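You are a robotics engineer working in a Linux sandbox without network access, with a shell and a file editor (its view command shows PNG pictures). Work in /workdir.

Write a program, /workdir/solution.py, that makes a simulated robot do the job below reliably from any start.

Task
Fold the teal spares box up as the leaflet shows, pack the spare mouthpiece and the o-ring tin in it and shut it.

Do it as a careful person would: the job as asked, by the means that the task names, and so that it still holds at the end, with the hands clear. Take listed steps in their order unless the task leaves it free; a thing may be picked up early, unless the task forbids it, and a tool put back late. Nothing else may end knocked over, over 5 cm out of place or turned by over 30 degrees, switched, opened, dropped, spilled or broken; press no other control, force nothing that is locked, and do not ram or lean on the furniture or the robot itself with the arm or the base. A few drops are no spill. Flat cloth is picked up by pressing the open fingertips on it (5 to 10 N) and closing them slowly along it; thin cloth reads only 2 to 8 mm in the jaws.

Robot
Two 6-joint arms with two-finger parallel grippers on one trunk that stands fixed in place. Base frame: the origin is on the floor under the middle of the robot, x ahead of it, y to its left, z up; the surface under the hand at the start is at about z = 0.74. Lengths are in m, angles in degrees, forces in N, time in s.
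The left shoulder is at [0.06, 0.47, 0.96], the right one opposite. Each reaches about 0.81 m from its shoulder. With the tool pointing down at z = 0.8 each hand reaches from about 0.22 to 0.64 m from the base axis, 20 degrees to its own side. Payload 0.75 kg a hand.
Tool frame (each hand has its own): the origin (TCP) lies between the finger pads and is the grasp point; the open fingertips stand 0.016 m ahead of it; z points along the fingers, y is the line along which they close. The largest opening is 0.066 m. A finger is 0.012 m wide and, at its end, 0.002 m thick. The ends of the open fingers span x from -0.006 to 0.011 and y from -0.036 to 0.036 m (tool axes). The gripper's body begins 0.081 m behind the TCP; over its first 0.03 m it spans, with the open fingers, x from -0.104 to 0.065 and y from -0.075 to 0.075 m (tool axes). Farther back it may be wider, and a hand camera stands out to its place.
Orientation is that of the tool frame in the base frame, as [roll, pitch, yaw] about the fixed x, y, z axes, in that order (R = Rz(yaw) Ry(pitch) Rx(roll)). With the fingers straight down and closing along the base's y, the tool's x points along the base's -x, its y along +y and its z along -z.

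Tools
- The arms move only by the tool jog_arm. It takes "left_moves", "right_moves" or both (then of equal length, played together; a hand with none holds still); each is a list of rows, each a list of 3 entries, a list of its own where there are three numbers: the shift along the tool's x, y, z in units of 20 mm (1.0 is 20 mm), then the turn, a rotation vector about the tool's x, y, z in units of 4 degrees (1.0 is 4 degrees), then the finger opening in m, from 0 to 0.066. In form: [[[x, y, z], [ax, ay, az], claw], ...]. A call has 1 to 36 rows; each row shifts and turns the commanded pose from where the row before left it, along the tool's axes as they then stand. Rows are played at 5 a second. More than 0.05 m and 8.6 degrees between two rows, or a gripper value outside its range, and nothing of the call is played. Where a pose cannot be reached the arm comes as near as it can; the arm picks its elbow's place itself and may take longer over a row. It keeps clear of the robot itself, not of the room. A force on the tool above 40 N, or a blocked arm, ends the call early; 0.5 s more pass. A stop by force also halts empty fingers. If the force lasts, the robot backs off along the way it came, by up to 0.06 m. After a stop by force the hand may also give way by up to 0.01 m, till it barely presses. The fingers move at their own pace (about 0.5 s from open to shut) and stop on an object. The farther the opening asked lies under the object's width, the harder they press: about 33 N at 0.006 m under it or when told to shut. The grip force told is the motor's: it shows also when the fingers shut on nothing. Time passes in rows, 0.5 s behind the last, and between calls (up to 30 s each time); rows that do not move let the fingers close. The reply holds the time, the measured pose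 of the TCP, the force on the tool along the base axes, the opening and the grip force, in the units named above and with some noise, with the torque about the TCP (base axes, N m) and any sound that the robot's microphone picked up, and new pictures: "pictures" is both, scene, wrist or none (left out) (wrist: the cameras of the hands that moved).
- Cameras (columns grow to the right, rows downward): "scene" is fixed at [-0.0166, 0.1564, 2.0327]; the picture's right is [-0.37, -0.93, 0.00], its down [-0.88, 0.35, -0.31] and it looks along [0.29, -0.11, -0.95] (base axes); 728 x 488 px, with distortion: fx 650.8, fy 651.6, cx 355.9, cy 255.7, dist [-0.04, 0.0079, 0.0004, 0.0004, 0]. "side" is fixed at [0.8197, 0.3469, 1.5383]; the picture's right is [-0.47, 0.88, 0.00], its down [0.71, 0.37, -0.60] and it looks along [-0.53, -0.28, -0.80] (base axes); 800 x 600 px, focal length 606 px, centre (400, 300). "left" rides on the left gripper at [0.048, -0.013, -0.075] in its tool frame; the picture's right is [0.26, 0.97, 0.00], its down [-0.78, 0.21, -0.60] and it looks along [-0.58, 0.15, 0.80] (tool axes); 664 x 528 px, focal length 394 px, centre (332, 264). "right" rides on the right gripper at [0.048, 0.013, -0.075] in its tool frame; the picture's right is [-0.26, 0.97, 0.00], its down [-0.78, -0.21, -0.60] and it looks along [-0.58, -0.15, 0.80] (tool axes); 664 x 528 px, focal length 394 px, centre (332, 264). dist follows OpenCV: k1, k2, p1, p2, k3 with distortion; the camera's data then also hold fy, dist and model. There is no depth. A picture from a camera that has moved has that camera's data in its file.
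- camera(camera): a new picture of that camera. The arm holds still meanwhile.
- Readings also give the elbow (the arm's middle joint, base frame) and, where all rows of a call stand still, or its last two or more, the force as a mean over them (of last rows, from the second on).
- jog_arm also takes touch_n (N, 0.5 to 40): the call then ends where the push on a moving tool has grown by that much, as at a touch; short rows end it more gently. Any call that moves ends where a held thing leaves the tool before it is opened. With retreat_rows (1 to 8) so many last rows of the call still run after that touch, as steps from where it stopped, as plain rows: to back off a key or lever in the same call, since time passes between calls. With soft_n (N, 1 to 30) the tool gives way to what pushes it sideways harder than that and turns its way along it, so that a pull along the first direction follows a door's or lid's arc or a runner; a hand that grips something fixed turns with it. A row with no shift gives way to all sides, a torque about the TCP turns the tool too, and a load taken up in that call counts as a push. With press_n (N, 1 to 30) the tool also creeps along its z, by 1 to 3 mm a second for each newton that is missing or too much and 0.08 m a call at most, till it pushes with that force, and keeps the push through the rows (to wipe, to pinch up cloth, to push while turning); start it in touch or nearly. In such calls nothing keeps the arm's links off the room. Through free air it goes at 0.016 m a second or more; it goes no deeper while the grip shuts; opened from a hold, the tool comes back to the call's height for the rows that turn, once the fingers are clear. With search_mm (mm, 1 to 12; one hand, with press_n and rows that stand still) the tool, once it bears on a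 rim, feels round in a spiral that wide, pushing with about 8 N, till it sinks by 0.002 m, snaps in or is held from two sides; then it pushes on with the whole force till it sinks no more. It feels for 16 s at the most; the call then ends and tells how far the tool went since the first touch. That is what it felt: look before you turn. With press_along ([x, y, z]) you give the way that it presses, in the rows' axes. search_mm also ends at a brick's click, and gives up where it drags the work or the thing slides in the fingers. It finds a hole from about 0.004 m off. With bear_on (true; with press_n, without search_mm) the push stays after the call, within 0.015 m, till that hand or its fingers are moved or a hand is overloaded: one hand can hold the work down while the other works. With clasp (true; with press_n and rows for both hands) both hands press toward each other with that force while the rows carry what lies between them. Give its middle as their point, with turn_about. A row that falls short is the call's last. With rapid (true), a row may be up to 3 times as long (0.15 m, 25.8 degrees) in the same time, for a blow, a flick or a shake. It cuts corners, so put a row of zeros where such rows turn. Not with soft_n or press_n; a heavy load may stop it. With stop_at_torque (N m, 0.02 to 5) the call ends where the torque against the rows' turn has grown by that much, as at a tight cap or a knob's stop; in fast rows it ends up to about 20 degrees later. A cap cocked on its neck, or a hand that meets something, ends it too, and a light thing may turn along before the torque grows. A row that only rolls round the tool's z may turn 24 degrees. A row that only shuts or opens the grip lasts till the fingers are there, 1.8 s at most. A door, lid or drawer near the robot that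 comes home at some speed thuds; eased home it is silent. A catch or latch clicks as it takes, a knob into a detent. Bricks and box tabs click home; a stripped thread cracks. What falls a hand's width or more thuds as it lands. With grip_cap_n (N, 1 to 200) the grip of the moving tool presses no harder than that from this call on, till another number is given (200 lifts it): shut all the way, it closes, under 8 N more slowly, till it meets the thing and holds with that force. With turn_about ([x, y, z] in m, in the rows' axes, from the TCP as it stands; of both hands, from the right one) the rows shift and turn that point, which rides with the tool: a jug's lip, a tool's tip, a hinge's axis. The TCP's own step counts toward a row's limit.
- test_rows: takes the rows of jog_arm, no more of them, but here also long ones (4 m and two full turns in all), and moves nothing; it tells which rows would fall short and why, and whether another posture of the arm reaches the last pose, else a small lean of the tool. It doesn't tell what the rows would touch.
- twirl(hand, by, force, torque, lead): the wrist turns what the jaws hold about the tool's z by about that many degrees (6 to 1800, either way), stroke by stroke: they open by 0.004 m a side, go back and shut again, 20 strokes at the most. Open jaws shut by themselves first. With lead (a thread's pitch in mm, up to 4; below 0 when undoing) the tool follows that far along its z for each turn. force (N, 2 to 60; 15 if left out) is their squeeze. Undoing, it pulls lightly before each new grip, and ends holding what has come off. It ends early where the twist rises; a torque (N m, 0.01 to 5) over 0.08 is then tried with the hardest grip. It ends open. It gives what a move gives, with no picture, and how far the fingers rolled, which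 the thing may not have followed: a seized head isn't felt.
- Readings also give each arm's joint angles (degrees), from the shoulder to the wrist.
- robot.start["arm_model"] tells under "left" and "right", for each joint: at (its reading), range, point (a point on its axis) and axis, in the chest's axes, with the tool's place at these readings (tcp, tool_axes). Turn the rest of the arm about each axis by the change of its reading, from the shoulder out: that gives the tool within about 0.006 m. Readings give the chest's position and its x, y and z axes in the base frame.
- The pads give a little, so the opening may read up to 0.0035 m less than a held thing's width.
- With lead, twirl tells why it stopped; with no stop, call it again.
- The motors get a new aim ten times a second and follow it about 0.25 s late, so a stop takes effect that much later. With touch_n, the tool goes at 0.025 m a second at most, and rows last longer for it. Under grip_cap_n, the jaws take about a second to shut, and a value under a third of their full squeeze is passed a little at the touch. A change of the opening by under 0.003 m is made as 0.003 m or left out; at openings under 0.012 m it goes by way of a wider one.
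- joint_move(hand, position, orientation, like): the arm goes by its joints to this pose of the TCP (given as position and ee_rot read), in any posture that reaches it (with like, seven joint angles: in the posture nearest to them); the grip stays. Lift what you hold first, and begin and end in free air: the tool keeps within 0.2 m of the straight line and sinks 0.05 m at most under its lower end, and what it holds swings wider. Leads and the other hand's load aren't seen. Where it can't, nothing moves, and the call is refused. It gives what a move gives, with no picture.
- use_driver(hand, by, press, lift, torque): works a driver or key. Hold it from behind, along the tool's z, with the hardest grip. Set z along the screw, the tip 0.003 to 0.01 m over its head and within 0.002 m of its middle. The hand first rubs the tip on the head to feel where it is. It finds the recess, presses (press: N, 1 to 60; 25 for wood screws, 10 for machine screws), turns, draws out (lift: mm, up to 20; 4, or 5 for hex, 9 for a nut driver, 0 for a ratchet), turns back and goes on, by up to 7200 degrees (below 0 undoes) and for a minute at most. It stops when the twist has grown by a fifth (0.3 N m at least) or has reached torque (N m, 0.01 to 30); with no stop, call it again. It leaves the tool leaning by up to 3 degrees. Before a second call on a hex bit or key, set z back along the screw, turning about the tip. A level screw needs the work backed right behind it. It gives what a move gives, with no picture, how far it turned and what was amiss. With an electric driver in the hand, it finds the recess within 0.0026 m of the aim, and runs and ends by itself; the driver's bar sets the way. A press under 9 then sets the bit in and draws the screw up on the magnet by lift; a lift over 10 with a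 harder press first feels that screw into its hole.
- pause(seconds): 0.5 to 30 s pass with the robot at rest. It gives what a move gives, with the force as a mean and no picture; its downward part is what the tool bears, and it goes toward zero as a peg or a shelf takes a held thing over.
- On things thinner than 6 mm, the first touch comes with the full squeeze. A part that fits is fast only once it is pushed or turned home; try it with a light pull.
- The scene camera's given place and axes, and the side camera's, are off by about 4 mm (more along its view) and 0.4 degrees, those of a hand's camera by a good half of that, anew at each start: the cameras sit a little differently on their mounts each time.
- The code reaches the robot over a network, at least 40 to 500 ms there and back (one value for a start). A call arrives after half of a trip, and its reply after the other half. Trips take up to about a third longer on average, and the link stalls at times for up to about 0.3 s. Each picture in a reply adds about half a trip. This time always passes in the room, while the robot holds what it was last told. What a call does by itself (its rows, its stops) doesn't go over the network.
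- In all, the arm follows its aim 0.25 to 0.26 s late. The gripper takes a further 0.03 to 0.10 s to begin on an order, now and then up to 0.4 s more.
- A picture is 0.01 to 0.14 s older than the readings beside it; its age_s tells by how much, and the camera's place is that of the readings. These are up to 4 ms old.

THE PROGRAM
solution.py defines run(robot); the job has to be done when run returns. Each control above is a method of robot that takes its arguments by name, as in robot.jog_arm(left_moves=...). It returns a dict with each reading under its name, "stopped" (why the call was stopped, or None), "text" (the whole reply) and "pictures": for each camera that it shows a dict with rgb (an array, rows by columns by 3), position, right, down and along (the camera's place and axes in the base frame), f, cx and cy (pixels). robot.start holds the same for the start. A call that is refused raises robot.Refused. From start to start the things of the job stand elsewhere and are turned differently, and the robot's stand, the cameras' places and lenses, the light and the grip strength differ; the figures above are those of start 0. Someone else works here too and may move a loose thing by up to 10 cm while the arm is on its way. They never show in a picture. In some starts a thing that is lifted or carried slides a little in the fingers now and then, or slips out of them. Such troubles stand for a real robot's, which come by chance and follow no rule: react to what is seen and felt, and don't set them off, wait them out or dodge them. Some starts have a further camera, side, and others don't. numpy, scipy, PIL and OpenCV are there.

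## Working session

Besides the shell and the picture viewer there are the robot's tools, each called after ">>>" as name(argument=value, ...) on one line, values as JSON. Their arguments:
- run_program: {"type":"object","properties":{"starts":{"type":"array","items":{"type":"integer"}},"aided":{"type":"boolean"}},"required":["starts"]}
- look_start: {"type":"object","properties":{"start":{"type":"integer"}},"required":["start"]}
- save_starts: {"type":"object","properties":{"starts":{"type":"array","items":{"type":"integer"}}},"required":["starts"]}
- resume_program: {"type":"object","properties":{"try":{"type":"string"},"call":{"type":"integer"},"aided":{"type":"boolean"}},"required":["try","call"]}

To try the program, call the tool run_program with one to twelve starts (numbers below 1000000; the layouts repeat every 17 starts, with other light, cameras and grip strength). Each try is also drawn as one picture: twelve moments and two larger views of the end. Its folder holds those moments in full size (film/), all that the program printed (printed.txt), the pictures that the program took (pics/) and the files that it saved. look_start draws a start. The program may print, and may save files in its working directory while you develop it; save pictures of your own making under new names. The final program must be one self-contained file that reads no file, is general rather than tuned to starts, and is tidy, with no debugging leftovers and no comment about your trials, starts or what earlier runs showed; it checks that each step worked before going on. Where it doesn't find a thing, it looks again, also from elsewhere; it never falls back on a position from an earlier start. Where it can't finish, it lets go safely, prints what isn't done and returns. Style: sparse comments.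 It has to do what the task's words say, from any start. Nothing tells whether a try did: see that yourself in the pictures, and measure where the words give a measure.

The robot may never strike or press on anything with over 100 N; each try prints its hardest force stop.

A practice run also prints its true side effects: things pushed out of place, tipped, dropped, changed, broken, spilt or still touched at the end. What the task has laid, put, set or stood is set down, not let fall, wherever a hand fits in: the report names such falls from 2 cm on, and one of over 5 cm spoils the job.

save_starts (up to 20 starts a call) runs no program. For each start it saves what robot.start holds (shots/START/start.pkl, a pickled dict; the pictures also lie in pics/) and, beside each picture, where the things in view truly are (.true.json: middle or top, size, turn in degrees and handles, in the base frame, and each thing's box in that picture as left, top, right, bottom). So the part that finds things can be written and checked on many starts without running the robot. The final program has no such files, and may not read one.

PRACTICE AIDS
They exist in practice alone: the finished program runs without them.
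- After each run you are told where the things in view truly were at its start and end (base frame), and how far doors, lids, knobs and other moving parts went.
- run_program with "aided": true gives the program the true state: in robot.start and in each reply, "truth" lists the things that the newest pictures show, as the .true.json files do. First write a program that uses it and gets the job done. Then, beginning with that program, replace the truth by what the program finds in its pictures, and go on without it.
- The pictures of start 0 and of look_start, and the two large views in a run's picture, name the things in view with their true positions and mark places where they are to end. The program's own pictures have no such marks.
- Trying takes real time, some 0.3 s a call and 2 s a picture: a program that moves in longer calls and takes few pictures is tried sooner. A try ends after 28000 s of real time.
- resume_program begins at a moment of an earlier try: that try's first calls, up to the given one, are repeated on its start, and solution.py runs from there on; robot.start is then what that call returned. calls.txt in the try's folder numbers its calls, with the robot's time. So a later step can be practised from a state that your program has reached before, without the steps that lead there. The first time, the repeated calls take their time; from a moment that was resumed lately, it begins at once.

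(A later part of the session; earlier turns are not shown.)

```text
truly, at the end (base frame, m): teal spares box middle [0.355, -0.005, 0.741], turned 0.0 degrees; spare mouthpiece middle [0.329, -0.002, 0.751], turned 92.0 degrees; teal spares box inside top [0.355, -0.003, 0.742], turned 0.0 degrees; o-ring tin middle [0.392, -0.002, 0.75], turned -98.0 degrees; teal spares box wall top middle [0.355, -0.062, 0.795], turned to 90.4 degrees (shut 90.0, open 0.0); teal spares box front wall middle [0.355, -0.064, 0.768], turned to 89.5 degrees (shut 90.0, open 0.0); teal spares box lid flap middle [0.355, -0.056, 0.771], turned to 87.1 degrees (shut 90.0, open 0.0); teal spares box inner wall middle [0.355, -0.059, 0.768], turned to 88.8 degrees (shut 90.0, open 0.0); teal spares box right front ear middle [0.407, -0.062, 0.768], turned to 89.6 degrees (shut 90.0, open 0.0); teal spares box left front ear middle [0.303, -0.062, 0.768], turned to 89.6 degrees (shut 90.0, open 0.0); teal spares box lid middle [0.355, 0.001, 0.794], turned to 92.8 degrees (shut 90.0, open 0.0); teal spares box right lid wing middle [0.433, -0.002, 0.774], turned to 90.0 degrees (shut 90.0, open 0.0); teal spares box left lid wing middle [0.278, -0.002, 0.774], turned to 89.7 degrees (shut 90.0, open 0.0); teal spares box right side middle [0.436, -0.005, 0.768], turned to 89.5 degrees (shut 90.0, open 0.0); teal spares box left side middle [0.274, -0.005, 0.768], turned to 89.9 degrees (shut 90.0, open 0.0); teal spares box back wall middle [0.355, 0.056, 0.768], turned to 87.8 degrees (shut 90.0, open 0.0)
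truly, parts that move: teal spares box left front ear turns from 90 (shut) to 0 (open) degrees: -0 at the start, -29.5 to 150.1 on the way, 89.6 at the end; teal spares box left side turns from 90 (shut) to 0 (open) degrees: -0 at the start, -0 to 150.6 on the way, 89.9 at the end; teal spares box wall top turns from 90 (shut) to 0 (open) degrees: -0 at the start, -0.8 to 101.9 on the way, 90.4 at the end; teal spares box front wall turns from 90 (shut) to 0 (open) degrees: -0 at the start, -3.8 to 90.5 on the way, 89.5 at the end; teal spares box inner wall turns from 90 (shut) to 0 (open) degrees: -0 at the start, -0 to 107.1 on the way, 88.8 at the end; teal spares box lid flap turns from 90 (shut) to 0 (open) degrees: -0 at the start, -12.9 to 129.6 on the way, 87.1 at the end; teal spares box lid turns from 90 (shut) to 0 (open) degrees: -0 at the start, -0.3 to 93.3 on the way, 92.8 at the end; teal spares box right lid wing turns from 90 (shut) to 0 (open) degrees: 0 at the start, 0 to 152.1 on the way, 90 at the end
The box is folded, packed and shut.
retries: ['slide the blank into reach x2', 'latch the front wall x2', 'raise the back wall x2'] calls 488 pics 127 real 2088s cpu 62s 11:26:14

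start 49: the program ran to its end; ended at 985 s after 496 calls; force stops 0; side effects: none; picture: runs/073_start49/film.png
truly, at the start (base frame, m): teal spares box middle [0.435, -0.048, 0.741], turned 20.0 degrees; spare mouthpiece middle [0.43, 0.289, 0.749], turned -27.0 degrees; teal spares box inside top [0.435, -0.047, 0.742], turned 20.0 degrees; o-ring tin middle [0.47, -0.265, 0.748], turned -90.0 degrees; teal spares box lid middle [0.376, 0.111, 0.741], turned to -0.0 degrees (shut 90.0, open 0.0); teal spares box left lid wing middle [0.284, 0.08, 0.741], turned to 0.0 degrees (shut 90.0, open 0.0); teal spares box lid flap middle [0.349, 0.185, 0.741], turned to -0.0 degrees (shut 90.0, open 0.0); teal spares box back wall middle [0.405, 0.033, 0.741], turned to -0.0 degrees (shut 90.0, open 0.0); teal spares box left back ear middle [0.304, -0.005, 0.741], turned to 0.0 degrees (shut 90.0, open 0.0); teal spares box right lid wing middle [0.466, 0.148, 0.741], turned to 0.0 degrees (shut 90.0, open 0.0); teal spares box left side middle [0.334, -0.086, 0.741], turned to -0.0 degrees (shut 90.0, open 0.0); teal spares box left front ear middle [0.364, -0.167, 0.741], turned to -0.0 degrees (shut 90.0, open 0.0); teal spares box right back ear middle [0.506, 0.07, 0.741], turned to 0.0 degrees (shut 90.0, open 0.0); teal spares box front wall middle [0.465, -0.129, 0.741], turned to -0.0 degrees (shut 90.0, open 0.0); teal spares box wall top middle [0.475, -0.157, 0.741], turned to -0.0 degrees (shut 90.0, open 0.0); teal spares box inner wall middle [0.485, -0.184, 0.741], turned to -0.0 degrees (shut 90.0, open 0.0)
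truly, at the end (base frame, m): teal spares box middle [0.35, -0.016, 0.741], turned -2.0 degrees; spare mouthpiece middle [0.329, -0.013, 0.751], turned 90.0 degrees; teal spares box inside top [0.35, -0.015, 0.742], turned -2.0 degrees; o-ring tin middle [0.39, -0.014, 0.75], turned -92.0 degrees; teal spares box wall top middle [0.348, -0.073, 0.795], turned to 91.1 degrees (shut 90.0, open 0.0); teal spares box front wall middle [0.348, -0.076, 0.768], turned to 89.5 degrees (shut 90.0, open 0.0); teal spares box inner wall middle [0.348, -0.071, 0.768], turned to 88.1 degrees (shut 90.0, open 0.0); teal spares box lid flap middle [0.348, -0.067, 0.769], turned to 85.9 degrees (shut 90.0, open 0.0); teal spares box right front ear middle [0.4, -0.075, 0.768], turned to 89.6 degrees (shut 90.0, open 0.0); teal spares box left front ear middle [0.296, -0.072, 0.768], turned to 89.6 degrees (shut 90.0, open 0.0); teal spares box lid middle [0.35, -0.01, 0.793], turned to 94.0 degrees (shut 90.0, open 0.0); teal spares box right lid wing middle [0.427, -0.015, 0.773], turned to 89.5 degrees (shut 90.0, open 0.0); teal spares box right side middle [0.431, -0.018, 0.768], turned to 89.7 degrees (shut 90.0, open 0.0); teal spares box left lid wing middle [0.272, -0.011, 0.773], turned to 90.1 degrees (shut 90.0, open 0.0); teal spares box left side middle [0.269, -0.014, 0.768], turned to 90.0 degrees (shut 90.0, open 0.0); teal spares box back wall middle [0.351, 0.045, 0.768], turned to 87.9 degrees (shut 90.0, open 0.0)
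truly, parts that move: teal spares box lid turns from 90 (shut) to 0 (open) degrees: -0 at the start, -0.3 to 94 on the way, 94 at the end; teal spares box left lid wing turns from 90 (shut) to 0 (open) degrees: 0 at the start, 0 to 152.5 on the way, 90.1 at the end; teal spares box lid flap turns from 90 (shut) to 0 (open) degrees: -0 at the start, -17.7 to 118.8 on the way, 85.9 at the end; teal spares box back wall turns from 90 (shut) to 0 (open) degrees: -0 at the start, -1.4 to 90.5 on the way, 87.9 at the end; teal spares box left back ear turns from 90 (shut) to 0 (open) degrees: 0 at the start, -27.7 to 150.1 on the way, 89.5 at the end; teal spares box right lid wing turns from 90 (shut) to 0 (open) degrees: 0 at the start, 0 to 151.5 on the way, 89.5 at the end; teal spares box left side turns from 90 (shut) to 0 (open) degrees: -0 at the start, -0 to 149.7 on the way, 90 at the end; teal spares box left front ear turns from 90 (shut) to 0 (open) degrees: -0 at the start, -27.7 to 150.2 on the way, 89.6 at the end
The box is folded, packed and shut.
retries: ['fold a side wall x2', 'slide the blank into reach x3', 'latch the front wall x2'] calls 496 pics 132 real 2134s cpu 79s 11:26:15

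start 54: the program ran to its end; ended at 863 s after 352 calls; force stops 1, the hardest at 42 N; side effects: parcel flap is still touched; parcel left dust is still touched; picture: runs/073_start54/film.png
truly, at the start (base frame, m): teal spares box middle [0.377, -0.002, 0.741], turned 25.0 degrees; spare mouthpiece middle [0.377, 0.295, 0.749], turned -4.0 degrees; teal spares box inside top [0.377, -0.001, 0.742], turned 25.0 degrees; o-ring tin middle [0.372, -0.233, 0.748], turned -104.0 degrees; teal spares box right lid wing middle [0.393, 0.196, 0.741], turned to 0.0 degrees (shut 90.0, open 0.0); teal spares box lid middle [0.306, 0.152, 0.741], turned to -0.0 degrees (shut 90.0, open 0.0); teal spares box right back ear middle [0.439, 0.122, 0.741], turned to 0.0 degrees (shut 90.0, open 0.0); teal spares box lid flap middle [0.272, 0.223, 0.741], turned to -0.0 degrees (shut 90.0, open 0.0); teal spares box back wall middle [0.341, 0.077, 0.741], turned to -0.0 degrees (shut 90.0, open 0.0); teal spares box left front ear middle [0.317, -0.126, 0.741], turned to -0.0 degrees (shut 90.0, open 0.0); teal spares box left lid wing middle [0.216, 0.113, 0.741], turned to 0.0 degrees (shut 90.0, open 0.0); teal spares box right side middle [0.475, 0.044, 0.741], turned to -0.0 degrees (shut 90.0, open 0.0); teal spares box left side middle [0.28, -0.048, 0.741], turned to -0.0 degrees (shut 90.0, open 0.0); teal spares box front wall middle [0.414, -0.081, 0.741], turned to -0.0 degrees (shut 90.0, open 0.0); teal spares box wall top middle [0.427, -0.107, 0.741], turned to -0.0 degrees (shut 90.0, open 0.0); teal spares box inner wall middle [0.439, -0.133, 0.741], turned to -0.0 degrees (shut 90.0, open 0.0)
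truly, at the end (base frame, m): teal spares box middle [0.295, -0.097, 0.78], turned 47.0 degrees; spare mouthpiece middle [0.389, 0.325, 0.749], turned 2.0 degrees; teal spares box inside top [0.294, -0.097, 0.781], turned 47.0 degrees; o-ring tin middle [0.324, -0.281, 0.748], turned -103.0 degrees; teal spares box inner wall middle [0.353, -0.178, 0.859], turned to 19.3 degrees (shut 90.0, open 0.0); teal spares box wall top middle [0.353, -0.169, 0.831], turned to 4.4 degrees (shut 90.0, open 0.0); teal spares box right front ear middle [0.368, -0.1, 0.832], turned to 87.0 degrees (shut 90.0, open 0.0); teal spares box front wall middle [0.345, -0.153, 0.808], turned to 49.4 degrees (shut 90.0, open 0.0); teal spares box left front ear middle [0.295, -0.178, 0.8], turned to 89.3 degrees (shut 90.0, open 0.0); teal spares box right side middle [0.346, -0.038, 0.827], turned to 76.8 degrees (shut 90.0, open 0.0); teal spares box left side middle [0.235, -0.159, 0.786], turned to 88.0 degrees (shut 90.0, open 0.0); teal spares box right back ear middle [0.285, -0.019, 0.82], turned to 88.1 degrees (shut 90.0, open 0.0); teal spares box right lid wing middle [0.24, 0.093, 0.775], turned to 0.4 degrees (shut 90.0, open 0.0); teal spares box left back ear middle [0.211, -0.097, 0.788], turned to 85.8 degrees (shut 90.0, open 0.0); teal spares box back wall middle [0.234, -0.037, 0.77], turned to -3.0 degrees (shut 90.0, open 0.0); blue hose middle [0.502, -0.405, 0.744]
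truly, parts that move: teal spares box right lid wing turns from 90 (shut) to 0 (open) degrees: 0 at the start, 0 to 0.4 on the way, 0.4 at the end; teal spares box lid turns from 90 (shut) to 0 (open) degrees: -0 at the start, -6.1 to 3.5 on the way, -6.1 at the end; teal spares box right back ear turns from 90 (shut) to 0 (open) degrees: 0 at the start, -21.5 to 150.4 on the way, 88.1 at the end; teal spares box lid flap turns from 90 (shut) to 0 (open) degrees: -0 at the start, -0 to 0.1 on the way, 0.1 at the end; teal spares box back wall turns from 90 (shut) to 0 (open) degrees: -0 at the start, -3 to 4.1 on the way, -3 at the end; teal spares box left front ear turns from 90 (shut) to 0 (open) degrees: -0 at the start, -30.3 to 150.2 on the way, 89.3 at the end; teal spares box left lid wing turns from 90 (shut) to 0 (open) degrees: 0 at the start, 0 to 0.4 on the way, 0.3 at the end; teal spares box right side turns from 90 (shut) to 0 (open) degrees: -0 at the start, -0 to 147 on the way, 76.8 at the end
set the mouthpiece aside: the mouthpiece was missed
latch the front wall: stopped in row 12 (right hand): the force on the tool passed its limit at 42 N (the readings are from after the stop); the commanded pose is now the measured one
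Looking again: the box was not recognised.
Looking again: the box was not recognised.
Looking again: the box was not recognised.
Stopped: the box was not found. Not done: latch the front wall; fold the back wall, wings and flap; pack the mouthpiece; pack the tin; shut the lid.
retries: ['slide the blank into reach x2', 'set the mouthpiece aside x2'] calls 352 pics 97 real 1743s cpu 144s 11:26:48

start 58: the program ran to its end; ended at 1045 s after 484 calls; force stops 0; side effects: none; picture: runs/073_start58/film.png
truly, at the start (base frame, m): teal spares box middle [0.384, 0.059, 0.741], turned -34.0 degrees; spare mouthpiece middle [0.39, 0.362, 0.749], turned -5.0 degrees; teal spares box inside top [0.385, 0.06, 0.742], turned -34.0 degrees; o-ring tin middle [0.389, -0.169, 0.748], turned -80.0 degrees; teal spares box left lid wing middle [0.398, 0.257, 0.741], turned to 0.0 degrees (shut 90.0, open 0.0); teal spares box lid flap middle [0.521, 0.266, 0.741], turned to -0.0 degrees (shut 90.0, open 0.0); teal spares box lid middle [0.478, 0.2, 0.741], turned to -0.0 degrees (shut 90.0, open 0.0); teal spares box inner wall middle [0.304, -0.062, 0.741], turned to -0.0 degrees (shut 90.0, open 0.0); teal spares box wall top middle [0.32, -0.038, 0.741], turned to -0.0 degrees (shut 90.0, open 0.0); teal spares box front wall middle [0.336, -0.014, 0.741], turned to -0.0 degrees (shut 90.0, open 0.0); teal spares box left back ear middle [0.342, 0.19, 0.741], turned to 0.0 degrees (shut 90.0, open 0.0); teal spares box right front ear middle [0.426, -0.073, 0.741], turned to -0.0 degrees (shut 90.0, open 0.0); teal spares box back wall middle [0.432, 0.131, 0.741], turned to -0.0 degrees (shut 90.0, open 0.0); teal spares box right lid wing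 middle [0.561, 0.149, 0.741], turned to 0.0 degrees (shut 90.0, open 0.0); teal spares box right side middle [0.474, -0.001, 0.741], turned to -0.0 degrees (shut 90.0, open 0.0); teal spares box left front ear middle [0.246, 0.046, 0.741], turned to -0.0 degrees (shut 90.0, open 0.0)
truly, at the end (base frame, m): teal spares box middle [0.352, -0.005, 0.741], turned -1.0 degrees; spare mouthpiece middle [0.328, -0.002, 0.751], turned 89.0 degrees; teal spares box inside top [0.352, -0.004, 0.742], turned -1.0 degrees; o-ring tin middle [0.392, -0.003, 0.75], turned -81.0 degrees; teal spares box wall top middle [0.351, -0.063, 0.795], turned to 90.1 degrees (shut 90.0, open 0.0); teal spares box front wall middle [0.351, -0.065, 0.768], turned to 89.5 degrees (shut 90.0, open 0.0); teal spares box lid flap middle [0.351, -0.056, 0.771], turned to 87.1 degrees (shut 90.0, open 0.0); teal spares box inner wall middle [0.351, -0.06, 0.768], turned to 89.1 degrees (shut 90.0, open 0.0); teal spares box right front ear middle [0.403, -0.063, 0.768], turned to 89.6 degrees (shut 90.0, open 0.0); teal spares box left front ear middle [0.3, -0.062, 0.768], turned to 89.6 degrees (shut 90.0, open 0.0); teal spares box lid middle [0.352, 0.001, 0.794], turned to 92.7 degrees (shut 90.0, open 0.0); teal spares box right lid wing middle [0.429, -0.003, 0.774], turned to 90.3 degrees (shut 90.0, open 0.0); teal spares box left lid wing middle [0.274, -0.002, 0.774], turned to 90.6 degrees (shut 90.0, open 0.0); teal spares box right side middle [0.433, -0.006, 0.768], turned to 90.3 degrees (shut 90.0, open 0.0); teal spares box left side middle [0.271, -0.004, 0.768], turned to 90.3 degrees (shut 90.0, open 0.0); teal spares box back wall middle [0.352, 0.056, 0.768], turned to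 87.8 degrees (shut 90.0, open 0.0)
truly, parts that move: teal spares box left lid wing turns from 90 (shut) to 0 (open) degrees: 0 at the start, 0 to 152.7 on the way, 90.6 at the end; teal spares box lid flap turns from 90 (shut) to 0 (open) degrees: -0 at the start, -17 to 124.6 on the way, 87.1 at the end; teal spares box lid turns from 90 (shut) to 0 (open) degrees: -0 at the start, -0.4 to 93 on the way, 92.7 at the end; teal spares box inner wall turns from 90 (shut) to 0 (open) degrees: -0 at the start, -0 to 107.3 on the way, 89.1 at the end; teal spares box wall top turns from 90 (shut) to 0 (open) degrees: -0 at the start, -0.8 to 101.7 on the way, 90.1 at the end; teal spares box front wall turns from 90 (shut) to 0 (open) degrees: -0 at the start, -4 to 90.5 on the way, 89.5 at the end; teal spares box left back ear turns from 90 (shut) to 0 (open) degrees: 0 at the start, -30.6 to 150.6 on the way, 89.5 at the end; teal spares box right front ear turns from 90 (shut) to 0 (open) degrees: -0 at the start, -21.9 to 151.1 on the way, 89.6 at the end
The box is folded, packed and shut.
retries: ['slide the blank into reach x2', 'slide the blank into reach x2', 'latch the front wall x2'] calls 484 pics 126 real 2116s cpu 61s 11:26:49

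start 59: the program ran to its end; ended at 1045 s after 504 calls; force stops 0; side effects: none; picture: runs/073_start59/film.png
truly, at the start (base frame, m): teal spares box middle [0.478, -0.002, 0.741], turned -10.0 degrees; spare mouthpiece middle [0.455, 0.326, 0.749], turned 5.0 degrees; teal spares box inside top [0.478, 0.0, 0.742], turned -10.0 degrees; o-ring tin middle [0.46, -0.217, 0.748], turned -93.0 degrees; teal spares box inner wall middle [0.453, -0.145, 0.741], turned to -0.0 degrees (shut 90.0, open 0.0); teal spares box wall top middle [0.458, -0.116, 0.741], turned to -0.0 degrees (shut 90.0, open 0.0); teal spares box left front ear middle [0.357, -0.068, 0.741], turned to -0.0 degrees (shut 90.0, open 0.0); teal spares box front wall middle [0.463, -0.087, 0.741], turned to -0.0 degrees (shut 90.0, open 0.0); teal spares box left side middle [0.371, 0.017, 0.741], turned to -0.0 degrees (shut 90.0, open 0.0); teal spares box right front ear middle [0.569, -0.105, 0.741], turned to -0.0 degrees (shut 90.0, open 0.0); teal spares box left back ear middle [0.387, 0.102, 0.741], turned to 0.0 degrees (shut 90.0, open 0.0); teal spares box left lid wing middle [0.412, 0.185, 0.741], turned to 0.0 degrees (shut 90.0, open 0.0); teal spares box right side middle [0.584, -0.02, 0.741], turned to -0.0 degrees (shut 90.0, open 0.0); teal spares box back wall middle [0.493, 0.084, 0.741], turned to -0.0 degrees (shut 90.0, open 0.0); teal spares box lid middle [0.507, 0.166, 0.741], turned to -0.0 degrees (shut 90.0, open 0.0); blue hose middle [0.602, -0.355, 0.744]
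truly, at the end (base frame, m): teal spares box middle [0.35, -0.006, 0.741], turned 0.0 degrees; spare mouthpiece middle [0.32, -0.004, 0.751], turned 90.0 degrees; teal spares box inside top [0.35, -0.005, 0.742], turned 0.0 degrees; o-ring tin middle [0.384, -0.007, 0.75], turned -95.0 degrees; teal spares box wall top middle [0.35, -0.064, 0.795], turned to 89.6 degrees (shut 90.0, open 0.0); teal spares box front wall middle [0.35, -0.066, 0.768], turned to 89.5 degrees (shut 90.0, open 0.0); teal spares box inner wall middle [0.35, -0.061, 0.768], turned to 89.7 degrees (shut 90.0, open 0.0); teal spares box lid flap middle [0.35, -0.058, 0.766], turned to 86.9 degrees (shut 90.0, open 0.0); teal spares box right front ear middle [0.402, -0.064, 0.768], turned to 89.6 degrees (shut 90.0, open 0.0); teal spares box left front ear middle [0.298, -0.064, 0.768], turned to 89.6 degrees (shut 90.0, open 0.0); teal spares box lid middle [0.35, -0.003, 0.792], turned to 93.2 degrees (shut 90.0, open 0.0); teal spares box right lid wing middle [0.428, -0.005, 0.772], turned to 89.1 degrees (shut 90.0, open 0.0); teal spares box right side middle [0.431, -0.006, 0.768], turned to 89.5 degrees (shut 90.0, open 0.0); teal spares box left lid wing middle [0.272, -0.005, 0.772], turned to 89.6 degrees (shut 90.0, open 0.0); teal spares box left side middle [0.269, -0.006, 0.768], turned to 89.5 degrees (shut 90.0, open 0.0); teal spares box back wall middle [0.35, 0.053, 0.768], turned to 89.9 degrees (shut 90.0, open 0.0)
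truly, parts that move: teal spares box inner wall turns from 90 (shut) to 0 (open) degrees: -0 at the start, -0.1 to 107.6 on the way, 89.7 at the end; teal spares box wall top turns from 90 (shut) to 0 (open) degrees: -0 at the start, -0.8 to 101.8 on the way, 89.6 at the end; teal spares box left front ear turns from 90 (shut) to 0 (open) degrees: -0 at the start, -25.6 to 149.9 on the way, 89.6 at the end; teal spares box front wall turns from 90 (shut) to 0 (open) degrees: -0 at the start, -0.2 to 90.5 on the way, 89.5 at the end; teal spares box left side turns from 90 (shut) to 0 (open) degrees: -0 at the start, -0 to 148.3 on the way, 89.5 at the end; teal spares box right front ear turns from 90 (shut) to 0 (open) degrees: -0 at the start, -21.8 to 150.5 on the way, 89.6 at the end; teal spares box left back ear turns from 90 (shut) to 0 (open) degrees: 0 at the start, -25.5 to 150.1 on the way, 89.6 at the end; teal spares box left lid wing turns from 90 (shut) to 0 (open) degrees: 0 at the start, 0 to 152.7 on the way, 89.6 at the end
The box is folded, packed and shut.
retries: ['fold a side wall x2', 'slide the blank into reach x2', 'latch the front wall x2', 'raise the back wall x2'] calls 504 pics 131 real 2127s cpu 70s 11:26:49
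```

```bash
cd /workdir && cp -r src old/src_073 && ls && ls runs 2>/dev/null | tail -5
```

```text
__pycache__
build.sh
dev
mk.sh
old
pics
runs
shots
solution.py
src
start0
tmp
073_start47
073_start49
073_start54
073_start58
073_start59
```

```bash
cd /workdir && cat src/a_arm.py src/b_box.py
```

```text
import re
from collections import namedtuple
from functools import partial

import cv2
import numpy as np
from scipy.ndimage import map_coordinates
from scipy.optimize import least_squares
from scipy.spatial.transform import Rotation

# Lengths are in mm and angles in degrees; metres appear only at the robot's interface.
HANDS = ('left', 'right')
TABLE = 740.0
STAND = 208.0  # Up to this x, the robot's stand overhangs the table.
OPEN, EMPTY = 66.0, 10.0
CORNER = 8.7
Pose = namedtuple('Pose', 'p R gap push', defaults=[np.zeros(3)])


class Failed(Exception):
    pass


def unit(v):
    v = np.asarray(v, float)
    return v / np.linalg.norm(v)


def spin(vector):
    return cv2.Rodrigues(np.radians(np.asarray(vector, float)))[0]


def turn(axis, angle):
    return spin(unit(axis) * angle)


def cos(a):
    return np.cos(np.radians(a))


def sin(a):
    return np.sin(np.radians(a))


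X, Y, Z = np.eye(3)


def aim(heading, dip, roll=0.0):
    """Fingers pointing along a heading and dipping; at roll 0 the camera is underneath."""
    return turn(Z, heading) @ turn(Y, dip + 90) @ turn(Z, roll)


def tip(point, R, gap=0.0, finger=0, across=3.5, push=(0, 0, 0)):
    """The pose that puts a fingertip (-1, +1 along tool y; 0: their middle) at a point."""
    return Pose(np.asarray(point, float) - R @ [across, finger * gap / 2, 16.0], R, gap,
                np.asarray(push, float))


# ---------------------------------------------------------------- arms

UPPER, FORE, HAND, CRANK = 305.9, 300.0, 199.7, 11.3
STIFFNESS = np.array([60.0, 175.0, 150.0, 45.0, 100.0, 30.0])
LIMITS = np.array([[-174, -103, 3, -174, -104, -174], [174, 69, 177, 174, 125, 174]])


class Arm:
    """Kinematics of one arm, with the errors of its readings and its joint friction."""

    def __init__(self, name):
        self.name = name
        self.side = 1 if name == 'left' else -1
        self.signs = np.array([1, 1, 1, -self.side, 1, -self.side])
        self.shoulder = np.array([60.0, 470.0 * self.side, 960.0])
        self.error = np.zeros(12)
        self.sag = np.array([0.0, 1.05, 0.5, 0.0, 0.0, 0.0])
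        self.friction = np.array([0.25, 0.68, 0.42, 0.15, 0.12, 0.35])
        self.slack, self.bent = np.zeros(6), np.zeros(6)
        self.command = self.goal = self.joints = self.read = self.angles = None
        self.unsure = True

    def inverse(self, p, R):
        w = p - HAND * R[:, 2] - self.shoulder
        d = np.linalg.norm(w)
        if d > UPPER + FORE - 2:
            raise Failed('the %s hand cannot reach' % self.name)
        heading, rise = np.degrees([np.arctan2(w[1], w[0]), np.arcsin(w[2] / d)])
        a = np.degrees(np.arccos((UPPER ** 2 + d * d - FORE ** 2) / (2 * UPPER * d)))
        b = np.degrees(np.arccos((FORE ** 2 + d * d - UPPER ** 2) / (2 * FORE * d)))
        M = aim(heading, b - rise).T @ R
        wrist = np.degrees([np.arctan2(M[1, 2], M[0, 2]), np.arccos(np.clip(M[2, 2], -1, 1)),
                            np.arctan2(M[2, 1], -M[2, 0])])
        return np.r_[-self.side * heading, 90 - rise - a - CRANK, a + b + CRANK, wrist]

    def forward(self, q):
        heading = -self.side * q[0]
        upper, fore = aim(heading, q[1] + CRANK - 90), aim(heading, q[1] + q[2] - 90)
        R = fore @ Rotation.from_euler('ZYZ', q[3:], degrees=True).as_matrix()
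        return self.shoulder + UPPER * upper[:, 2] + FORE * fore[:, 2] + HAND * R[:, 2], R

    def raised(self, pose, height):
        """The pose at no less than a height above the table; drawn toward the shoulder if that is out of reach."""
        p = np.maximum(pose.p, [-np.inf, -np.inf, TABLE + height])
        w = p - HAND * pose.R[:, 2] - self.shoulder
        excess = max(1 - np.sqrt(max(590 ** 2 - w[2] ** 2, 1)) / np.hypot(*w[:2]), 0)
        return Pose(p - excess * w * [1, 1, 0], pose.R, pose.gap)

    def true_pose(self, q, error=None):
        e = self.error if error is None else error
        p, R = self.forward(q + e[:6])
        return p + R @ e[6:9] + e[9:], R

    def joints_for(self, pose):
        e = self.error
        return self.inverse(pose.p - pose.R @ e[6:9] - e[9:], pose.R) - e[:6]

    def take(self, reply):
        p = 1000 * np.array(reply[self.name + '_position'])
        R = Rotation.from_euler('xyz', reply[self.name + '_ee_rot'], degrees=True).as_matrix()
        self.read = Pose(p, R, 1000 * reply[self.name + '_opening'])
        self.angles = np.delete(reply[self.name + '_joint angles'], 2) * self.signs

    def here(self):
        return Pose(*self.true_pose(self.inverse(*self.read[:2])), self.read.gap)

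    def restart(self):
        """After a stop the arm is told to stay where it is."""
        self.joints = self.inverse(*self.read[:2])
        self.command = self.forward(self.joints - self.sag * self.levers(self.joints))
        self.goal = self.here()._replace(gap=(self.goal or self.read).gap)
        self.slack, self.bent, self.unsure = np.zeros(6), np.zeros(6), True

    def levers(self, q):
        elbow, fore = UPPER * sin(q[1] + CRANK), FORE * cos(q[1] + q[2] - 90)
        hand = HAND * self.forward(q)[1][:, 2] @ aim(-self.side * q[0], 0)[:, 2]
        return np.array([1, (elbow + fore + 0.15 * hand) / 450, (fore + 0.4 * hand) / 280, 1, 1, 1])

    def bend(self, q, push):
        """How far the soft joints' aims must lie ahead for the fingertips to push with that force."""
        if not push.any():
            return np.zeros(6)
        ends = [p + 16 * R[:, 2] for p, R in map(self.forward, np.vstack([q, q + 0.01 * np.eye(6)]))]
        return np.degrees((np.array(ends[1:]) - ends[0]) / np.radians(0.01) / 1000 @ push / STIFFNESS)

    def learn(self):
        """Adapts sag and friction to where a free move came to rest."""
        miss = np.clip(self.inverse(*self.read[:2]) - self.joints, -0.5, 0.5)
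        self.sag += 0.2 * miss
        self.friction = np.clip(self.friction - 0.15 * miss * self.slack, 0, 1.2)

    def aim_at(self, pose):
        """The pose to command for a true pose; each joint's aim leads by its friction."""
        q = self.joints_for(pose)
        bend = self.bend(q, pose.push)
        self.slack = np.clip(self.slack + (q + bend - self.joints - self.bent) / 0.1, -1, 1)
        lead = self.slack * self.friction - self.sag * self.levers(q)
        self.joints, self.bent, self.goal = q, bend, pose
        return self.forward(np.clip(q + bend + lead, *LIMITS))

    def row(self, pose):
        """The jog row toward a true pose; what exceeds a row's length is left to the next."""
        (p0, R0), (p, R) = self.command, self.aim_at(pose)
        shift, twist = R0.T @ (p - p0), Rotation.from_matrix(R0.T @ R).as_rotvec(degrees=True)
        shift, twist = np.array([shift, twist]) / max(1, np.linalg.norm(shift) / 49, np.linalg.norm(twist) / 8.4)
        self.command = p0 + R0 @ shift, R0 @ spin(twist)
        return [(shift / 20).tolist(), (twist / 4).tolist(), float(np.clip(pose.gap, 0, OPEN)) / 1000]


def between(a, b, t):
    twist = Rotation.from_matrix(a.R.T @ b.R).as_rotvec(degrees=True)
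    return Pose(a.p + t * (b.p - a.p), a.R @ spin(t * twist), a.gap + t * (b.gap - a.gap),
                a.push + t * (b.push - a.push))


class Motion:
    def __init__(self, robot):
        self.robot = robot
        self.arms, self.clicks = {h: Arm(h) for h in HANDS}, 0
        self.take(robot.start)
        self.restart()

    def restart(self):
        for arm in self.arms.values():
            arm.restart()

    def take(self, reply):
        self.reply = reply
        self.clicks += reply['text'].count('click')
        for arm in self.arms.values():
            arm.take(reply)

    def send(self, paths):
        before = {h: vars(self.arms[h]).copy() for h in paths}
        try:
            rows = {h + '_moves': [self.arms[h].row(p) for p in path] for h, path in paths.items()}
            self.take(self.robot.jog_arm(**rows))
        except (Failed, self.robot.Refused) as trouble:
            for hand in paths:
                vars(self.arms[hand]).update(before[hand])
            raise Failed(trouble) from None
        for hand in paths:
            if hand + ' hand out of reach' in self.reply['text'] and not self.reply['stopped']:
                self.arms[hand].restart()
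                raise Failed('the %s hand fell short' % hand)
        return self.reply['stopped']

    def play(self, paths):
        """Plays the poses row by row. A call that ends because the jaws lost something is taken up again."""
        while any(paths.values()):
            stop = self.send({h: path[:36] for h, path in paths.items()})
            if not stop:
                paths = {h: path[36:] for h, path in paths.items()}
                continue
            count = max(map(len, paths.values()))
            paths = {h: paths.get(h, [arm.goal] * count) for h, arm in self.arms.items()}
            self.restart()
            if 'left the tool' not in stop:
                raise Failed(stop)
            row = min(int(re.search(r'row (\d+)', stop).group(1)), count) - 1
            paths = {h: [between(self.arms[h].goal, path[row], t) for t in (0.3, 0.7)] + path[row:]
                     for h, path in paths.items()}

    def grip(self, hand, gap, force=200):
        """Moves the fingers alone; they press no harder than the force from now on."""
        arm = self.arms[hand]
        arm.goal = arm.goal._replace(gap=gap)
        self.take(self.robot.jog_arm(**{hand + '_moves': [[[0, 0, 0], [0, 0, 0], gap / 1000]] * 3}, grip_cap_n=force))
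        if self.reply['stopped']:
            self.restart()
            raise Failed(self.reply['stopped'])
        return arm.read.gap

    def wait(self, seconds):
        self.take(self.robot.pause(seconds=seconds))

    def move(self, step=25.0, rows=1, **ways):
        """Straight lines through the given true poses, both hands in time with each other."""
        ways = {h: [w] if isinstance(w, Pose) else w for h, w in ways.items()}
        paths = {h: [] for h in ways}
        last = {h: self.arms[h].goal for h in ways}
        for k in range(max(map(len, ways.values()))):
            target = {h: way[min(k, len(way) - 1)] for h, way in ways.items()}
            n = rows
            for h, b in target.items():
                angle = np.degrees(Rotation.from_matrix(last[h].R.T @ b.R).magnitude())
                n = max(n, int(np.ceil(max(np.linalg.norm(b.p - last[h].p) / step, angle / 6,
                                               np.linalg.norm(b.push - last[h].push) / 5) - 1e-6)))
            for h, b in target.items():
                paths[h] += [between(last[h], b, (i + 1) / n) for i in range(n)]
            last = target
        return self.play(paths)

    def swing(self, **targets):
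        """Through free air, by the joints."""
        ends = {h: (self.arms[h].joints, self.arms[h].joints_for(t)) for h, t in targets.items()}
        n = 1 + int(max(np.max(abs(b - a) / [4, 4, 4, 8, 6, 8]) for a, b in ends.values()))
        ways = {h: [Pose(*self.arms[h].true_pose(a + (b - a) * t), targets[h].gap)
                    for t in np.r_[1:n, n - 0.4, n - 0.1, n] / n] for h, (a, b) in ends.items()}
        self.move(step=36, **ways)
        for hand, pose in targets.items():
            arm = self.arms[hand]
            if arm.unsure or abs(arm.angles - arm.joints).max() > 1.5:
                self.place(hand, pose)
            arm.learn()

    def place(self, hand, pose):
        """Jog rows are relative; after this absolute move the commanded pose is known again."""
        arm = self.arms[hand]
        before = vars(arm).copy()
        p, R = arm.command = arm.aim_at(pose._replace(gap=arm.goal.gap))
        try:
            self.take(self.robot.joint_move(
                hand=hand, position=(p / 1000).tolist(), like=np.insert(arm.joints * arm.signs, 2, 0).tolist(),
                orientation=Rotation.from_matrix(R).as_euler('xyz', degrees=True).tolist()))
        except self.robot.Refused:
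            vars(arm).update(before)
            return
        arm.unsure = False
        if self.reply['stopped']:
            self.restart()
            raise Failed(self.reply['stopped'])


# ---------------------------------------------------------------- the box
# Box frame: u across the box, v toward the lid, w up from the table. Names end in the sign of u.

CARD = 1.6
Panel = namedtuple('Panel', 'parent pivot axis outline')


def make_panels():
    def strip(near, v0, far, v1):
        return [(-near, v0), (near, v0), (far, v1), (-far, v1)]

    flat = {'base': (None, (0, 0), X, strip(81, -59.6, 81, 59.6)),
            'front': ('base', (0, -59.6), -X, strip(79.4, -59.6, 79.4, -113.7)),
            'top': ('front', (0, -113.7), -X, strip(78.6, -113.7, 78.6, -118.3)),
            'inner': ('top', (0, -118.3), -X, strip(78.6, -118.3, 75.7, -171.5)),
            'back': ('base', (0, 59.6), X, strip(79.4, 59.6, 79.4, 113.7)),
            'lid': ('back', (0, 113.7), X, strip(77.5, 113.7, 77.5, 225.5)),
            'flap': ('lid', (0, 225.5), X, strip(73, 225.5, 61.4, 271.7))}
    outlines = {'side': [(81, -58), (135, -58), (135, 58), (81, 58)],
                'front ear': [(82.5, -57.2), (133.5, -57.2), (133.5, -97.5), (123.5, -117.8), (82.5, -117.8)],
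                'back ear': [(82.5, 57.2), (133.5, 57.2), (133.5, 95.4), (123.5, 115.4), (82.5, 115.4)],
                'wing': [(77.5, 118), (87.9, 120.2), (100.4, 130), (112.9, 147.3), (124.3, 169.4),
                         (124.3, 202), (77.5, 220.7)]}
    for s in (1, -1):
        hinges = {'side': ('base', (81 * s, 0), -s * Y), 'front ear': (named('side', s), (0, -57.2), -X),
                  'back ear': (named('side', s), (0, 57.2), X), 'wing': ('lid', (77.5 * s, 0), -s * Y)}
        for part, hinge in hinges.items():
            flat[named(part, s)] = hinge + ([(s * u, v) for u, v in outlines[part]],)
    panels = {}
    for name, (parent, pivot, axis, outline) in flat.items():
        outline = np.array(outline, float)
        if cv2.contourArea(outline.astype(np.float32), oriented=True) < 0:
            outline = outline[::-1]
        panels[name] = Panel(parent, np.r_[pivot, 0.0], axis, np.c_[outline, np.zeros(len(outline))])
    return panels


def named(part, s):
    return part + ('+' if s > 0 else '-')


PANELS = make_panels()
HINGES = list(PANELS)[1:]
SHAPE = 3 + len(HINGES)


def placements(shape):
    """Each panel's rotation and shift, from the box's x, y, yaw and hinge angles."""
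    placed = {'base': (spin(Z * shape[2]), np.array([shape[0], shape[1], TABLE + CARD / 2]))}
    for name, angle in zip(HINGES, shape[3:]):
        panel = PANELS[name]
        R, t = placed[panel.parent]
        fold = spin(panel.axis * angle)
        placed[name] = R @ fold, t + R @ (panel.pivot - fold @ panel.pivot)
    return np.array([R for R, _ in placed.values()]), np.array([t for _, t in placed.values()])


def first_hit(placed, origin, rays):
    """How far along each ray the box is met; inf where it is missed."""
    depth = np.full((len(PANELS), len(rays)), np.inf)
    for i, (panel, R, t) in enumerate(zip(PANELS.values(), *placed)):
        o, d = (origin - t) @ R, rays @ R
        s = -o[2] / np.where(abs(d[:, 2]) < 1e-9, 1e-9, d[:, 2])
        at = o + s[:, None] * d
        inward = np.cross(Z, np.roll(panel.outline, -1, 0) - panel.outline)
        inside = (at @ inward.T >= (inward * panel.outline).sum(1)).all(1) & (s > 0)
        depth[i, inside] = s[inside]
    return depth.min(0)


def rim_points(spacing=4.0):
    """Points along all outlines: their panel, place, direction and whether the card is cut there."""
    owner, points, ways = [], [], []
    for i, panel in enumerate(PANELS.values()):
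        for a, b in zip(panel.outline, np.roll(panel.outline, -1, 0)):
            n = int(np.linalg.norm(b - a) / spacing)
            for point in np.linspace(a, b, 2 * n + 1)[1::2]:
                on_tab = point[1] < -171 and 25 < abs(point[0]) < 65
                if not on_tab:
                    owner.append(i), points.append(point), ways.append(unit(b - a))
    beyond = np.array(points) + 2 * np.cross(ways, Z) - Z
    cut = np.isinf(first_hit(placements(np.zeros(SHAPE)), Z * (TABLE + CARD / 2 + 1), beyond))
    return np.array(owner), np.array(points), np.array(ways), cut


RIM_OWNER, RIM, RIM_WAY, RIM_CUT = rim_points()


def on(panel, pose, **angles):
    """A pose given on the flat blank, carried along with its panel."""
    R, t = (m[list(PANELS).index(panel)] for m in placements([0, 0, 0] + [angles.get(h, 0) for h in HINGES]))
    return Pose(R @ pose.p + t - TABLE * Z, R @ pose.R, pose.gap, R @ pose.push)
```

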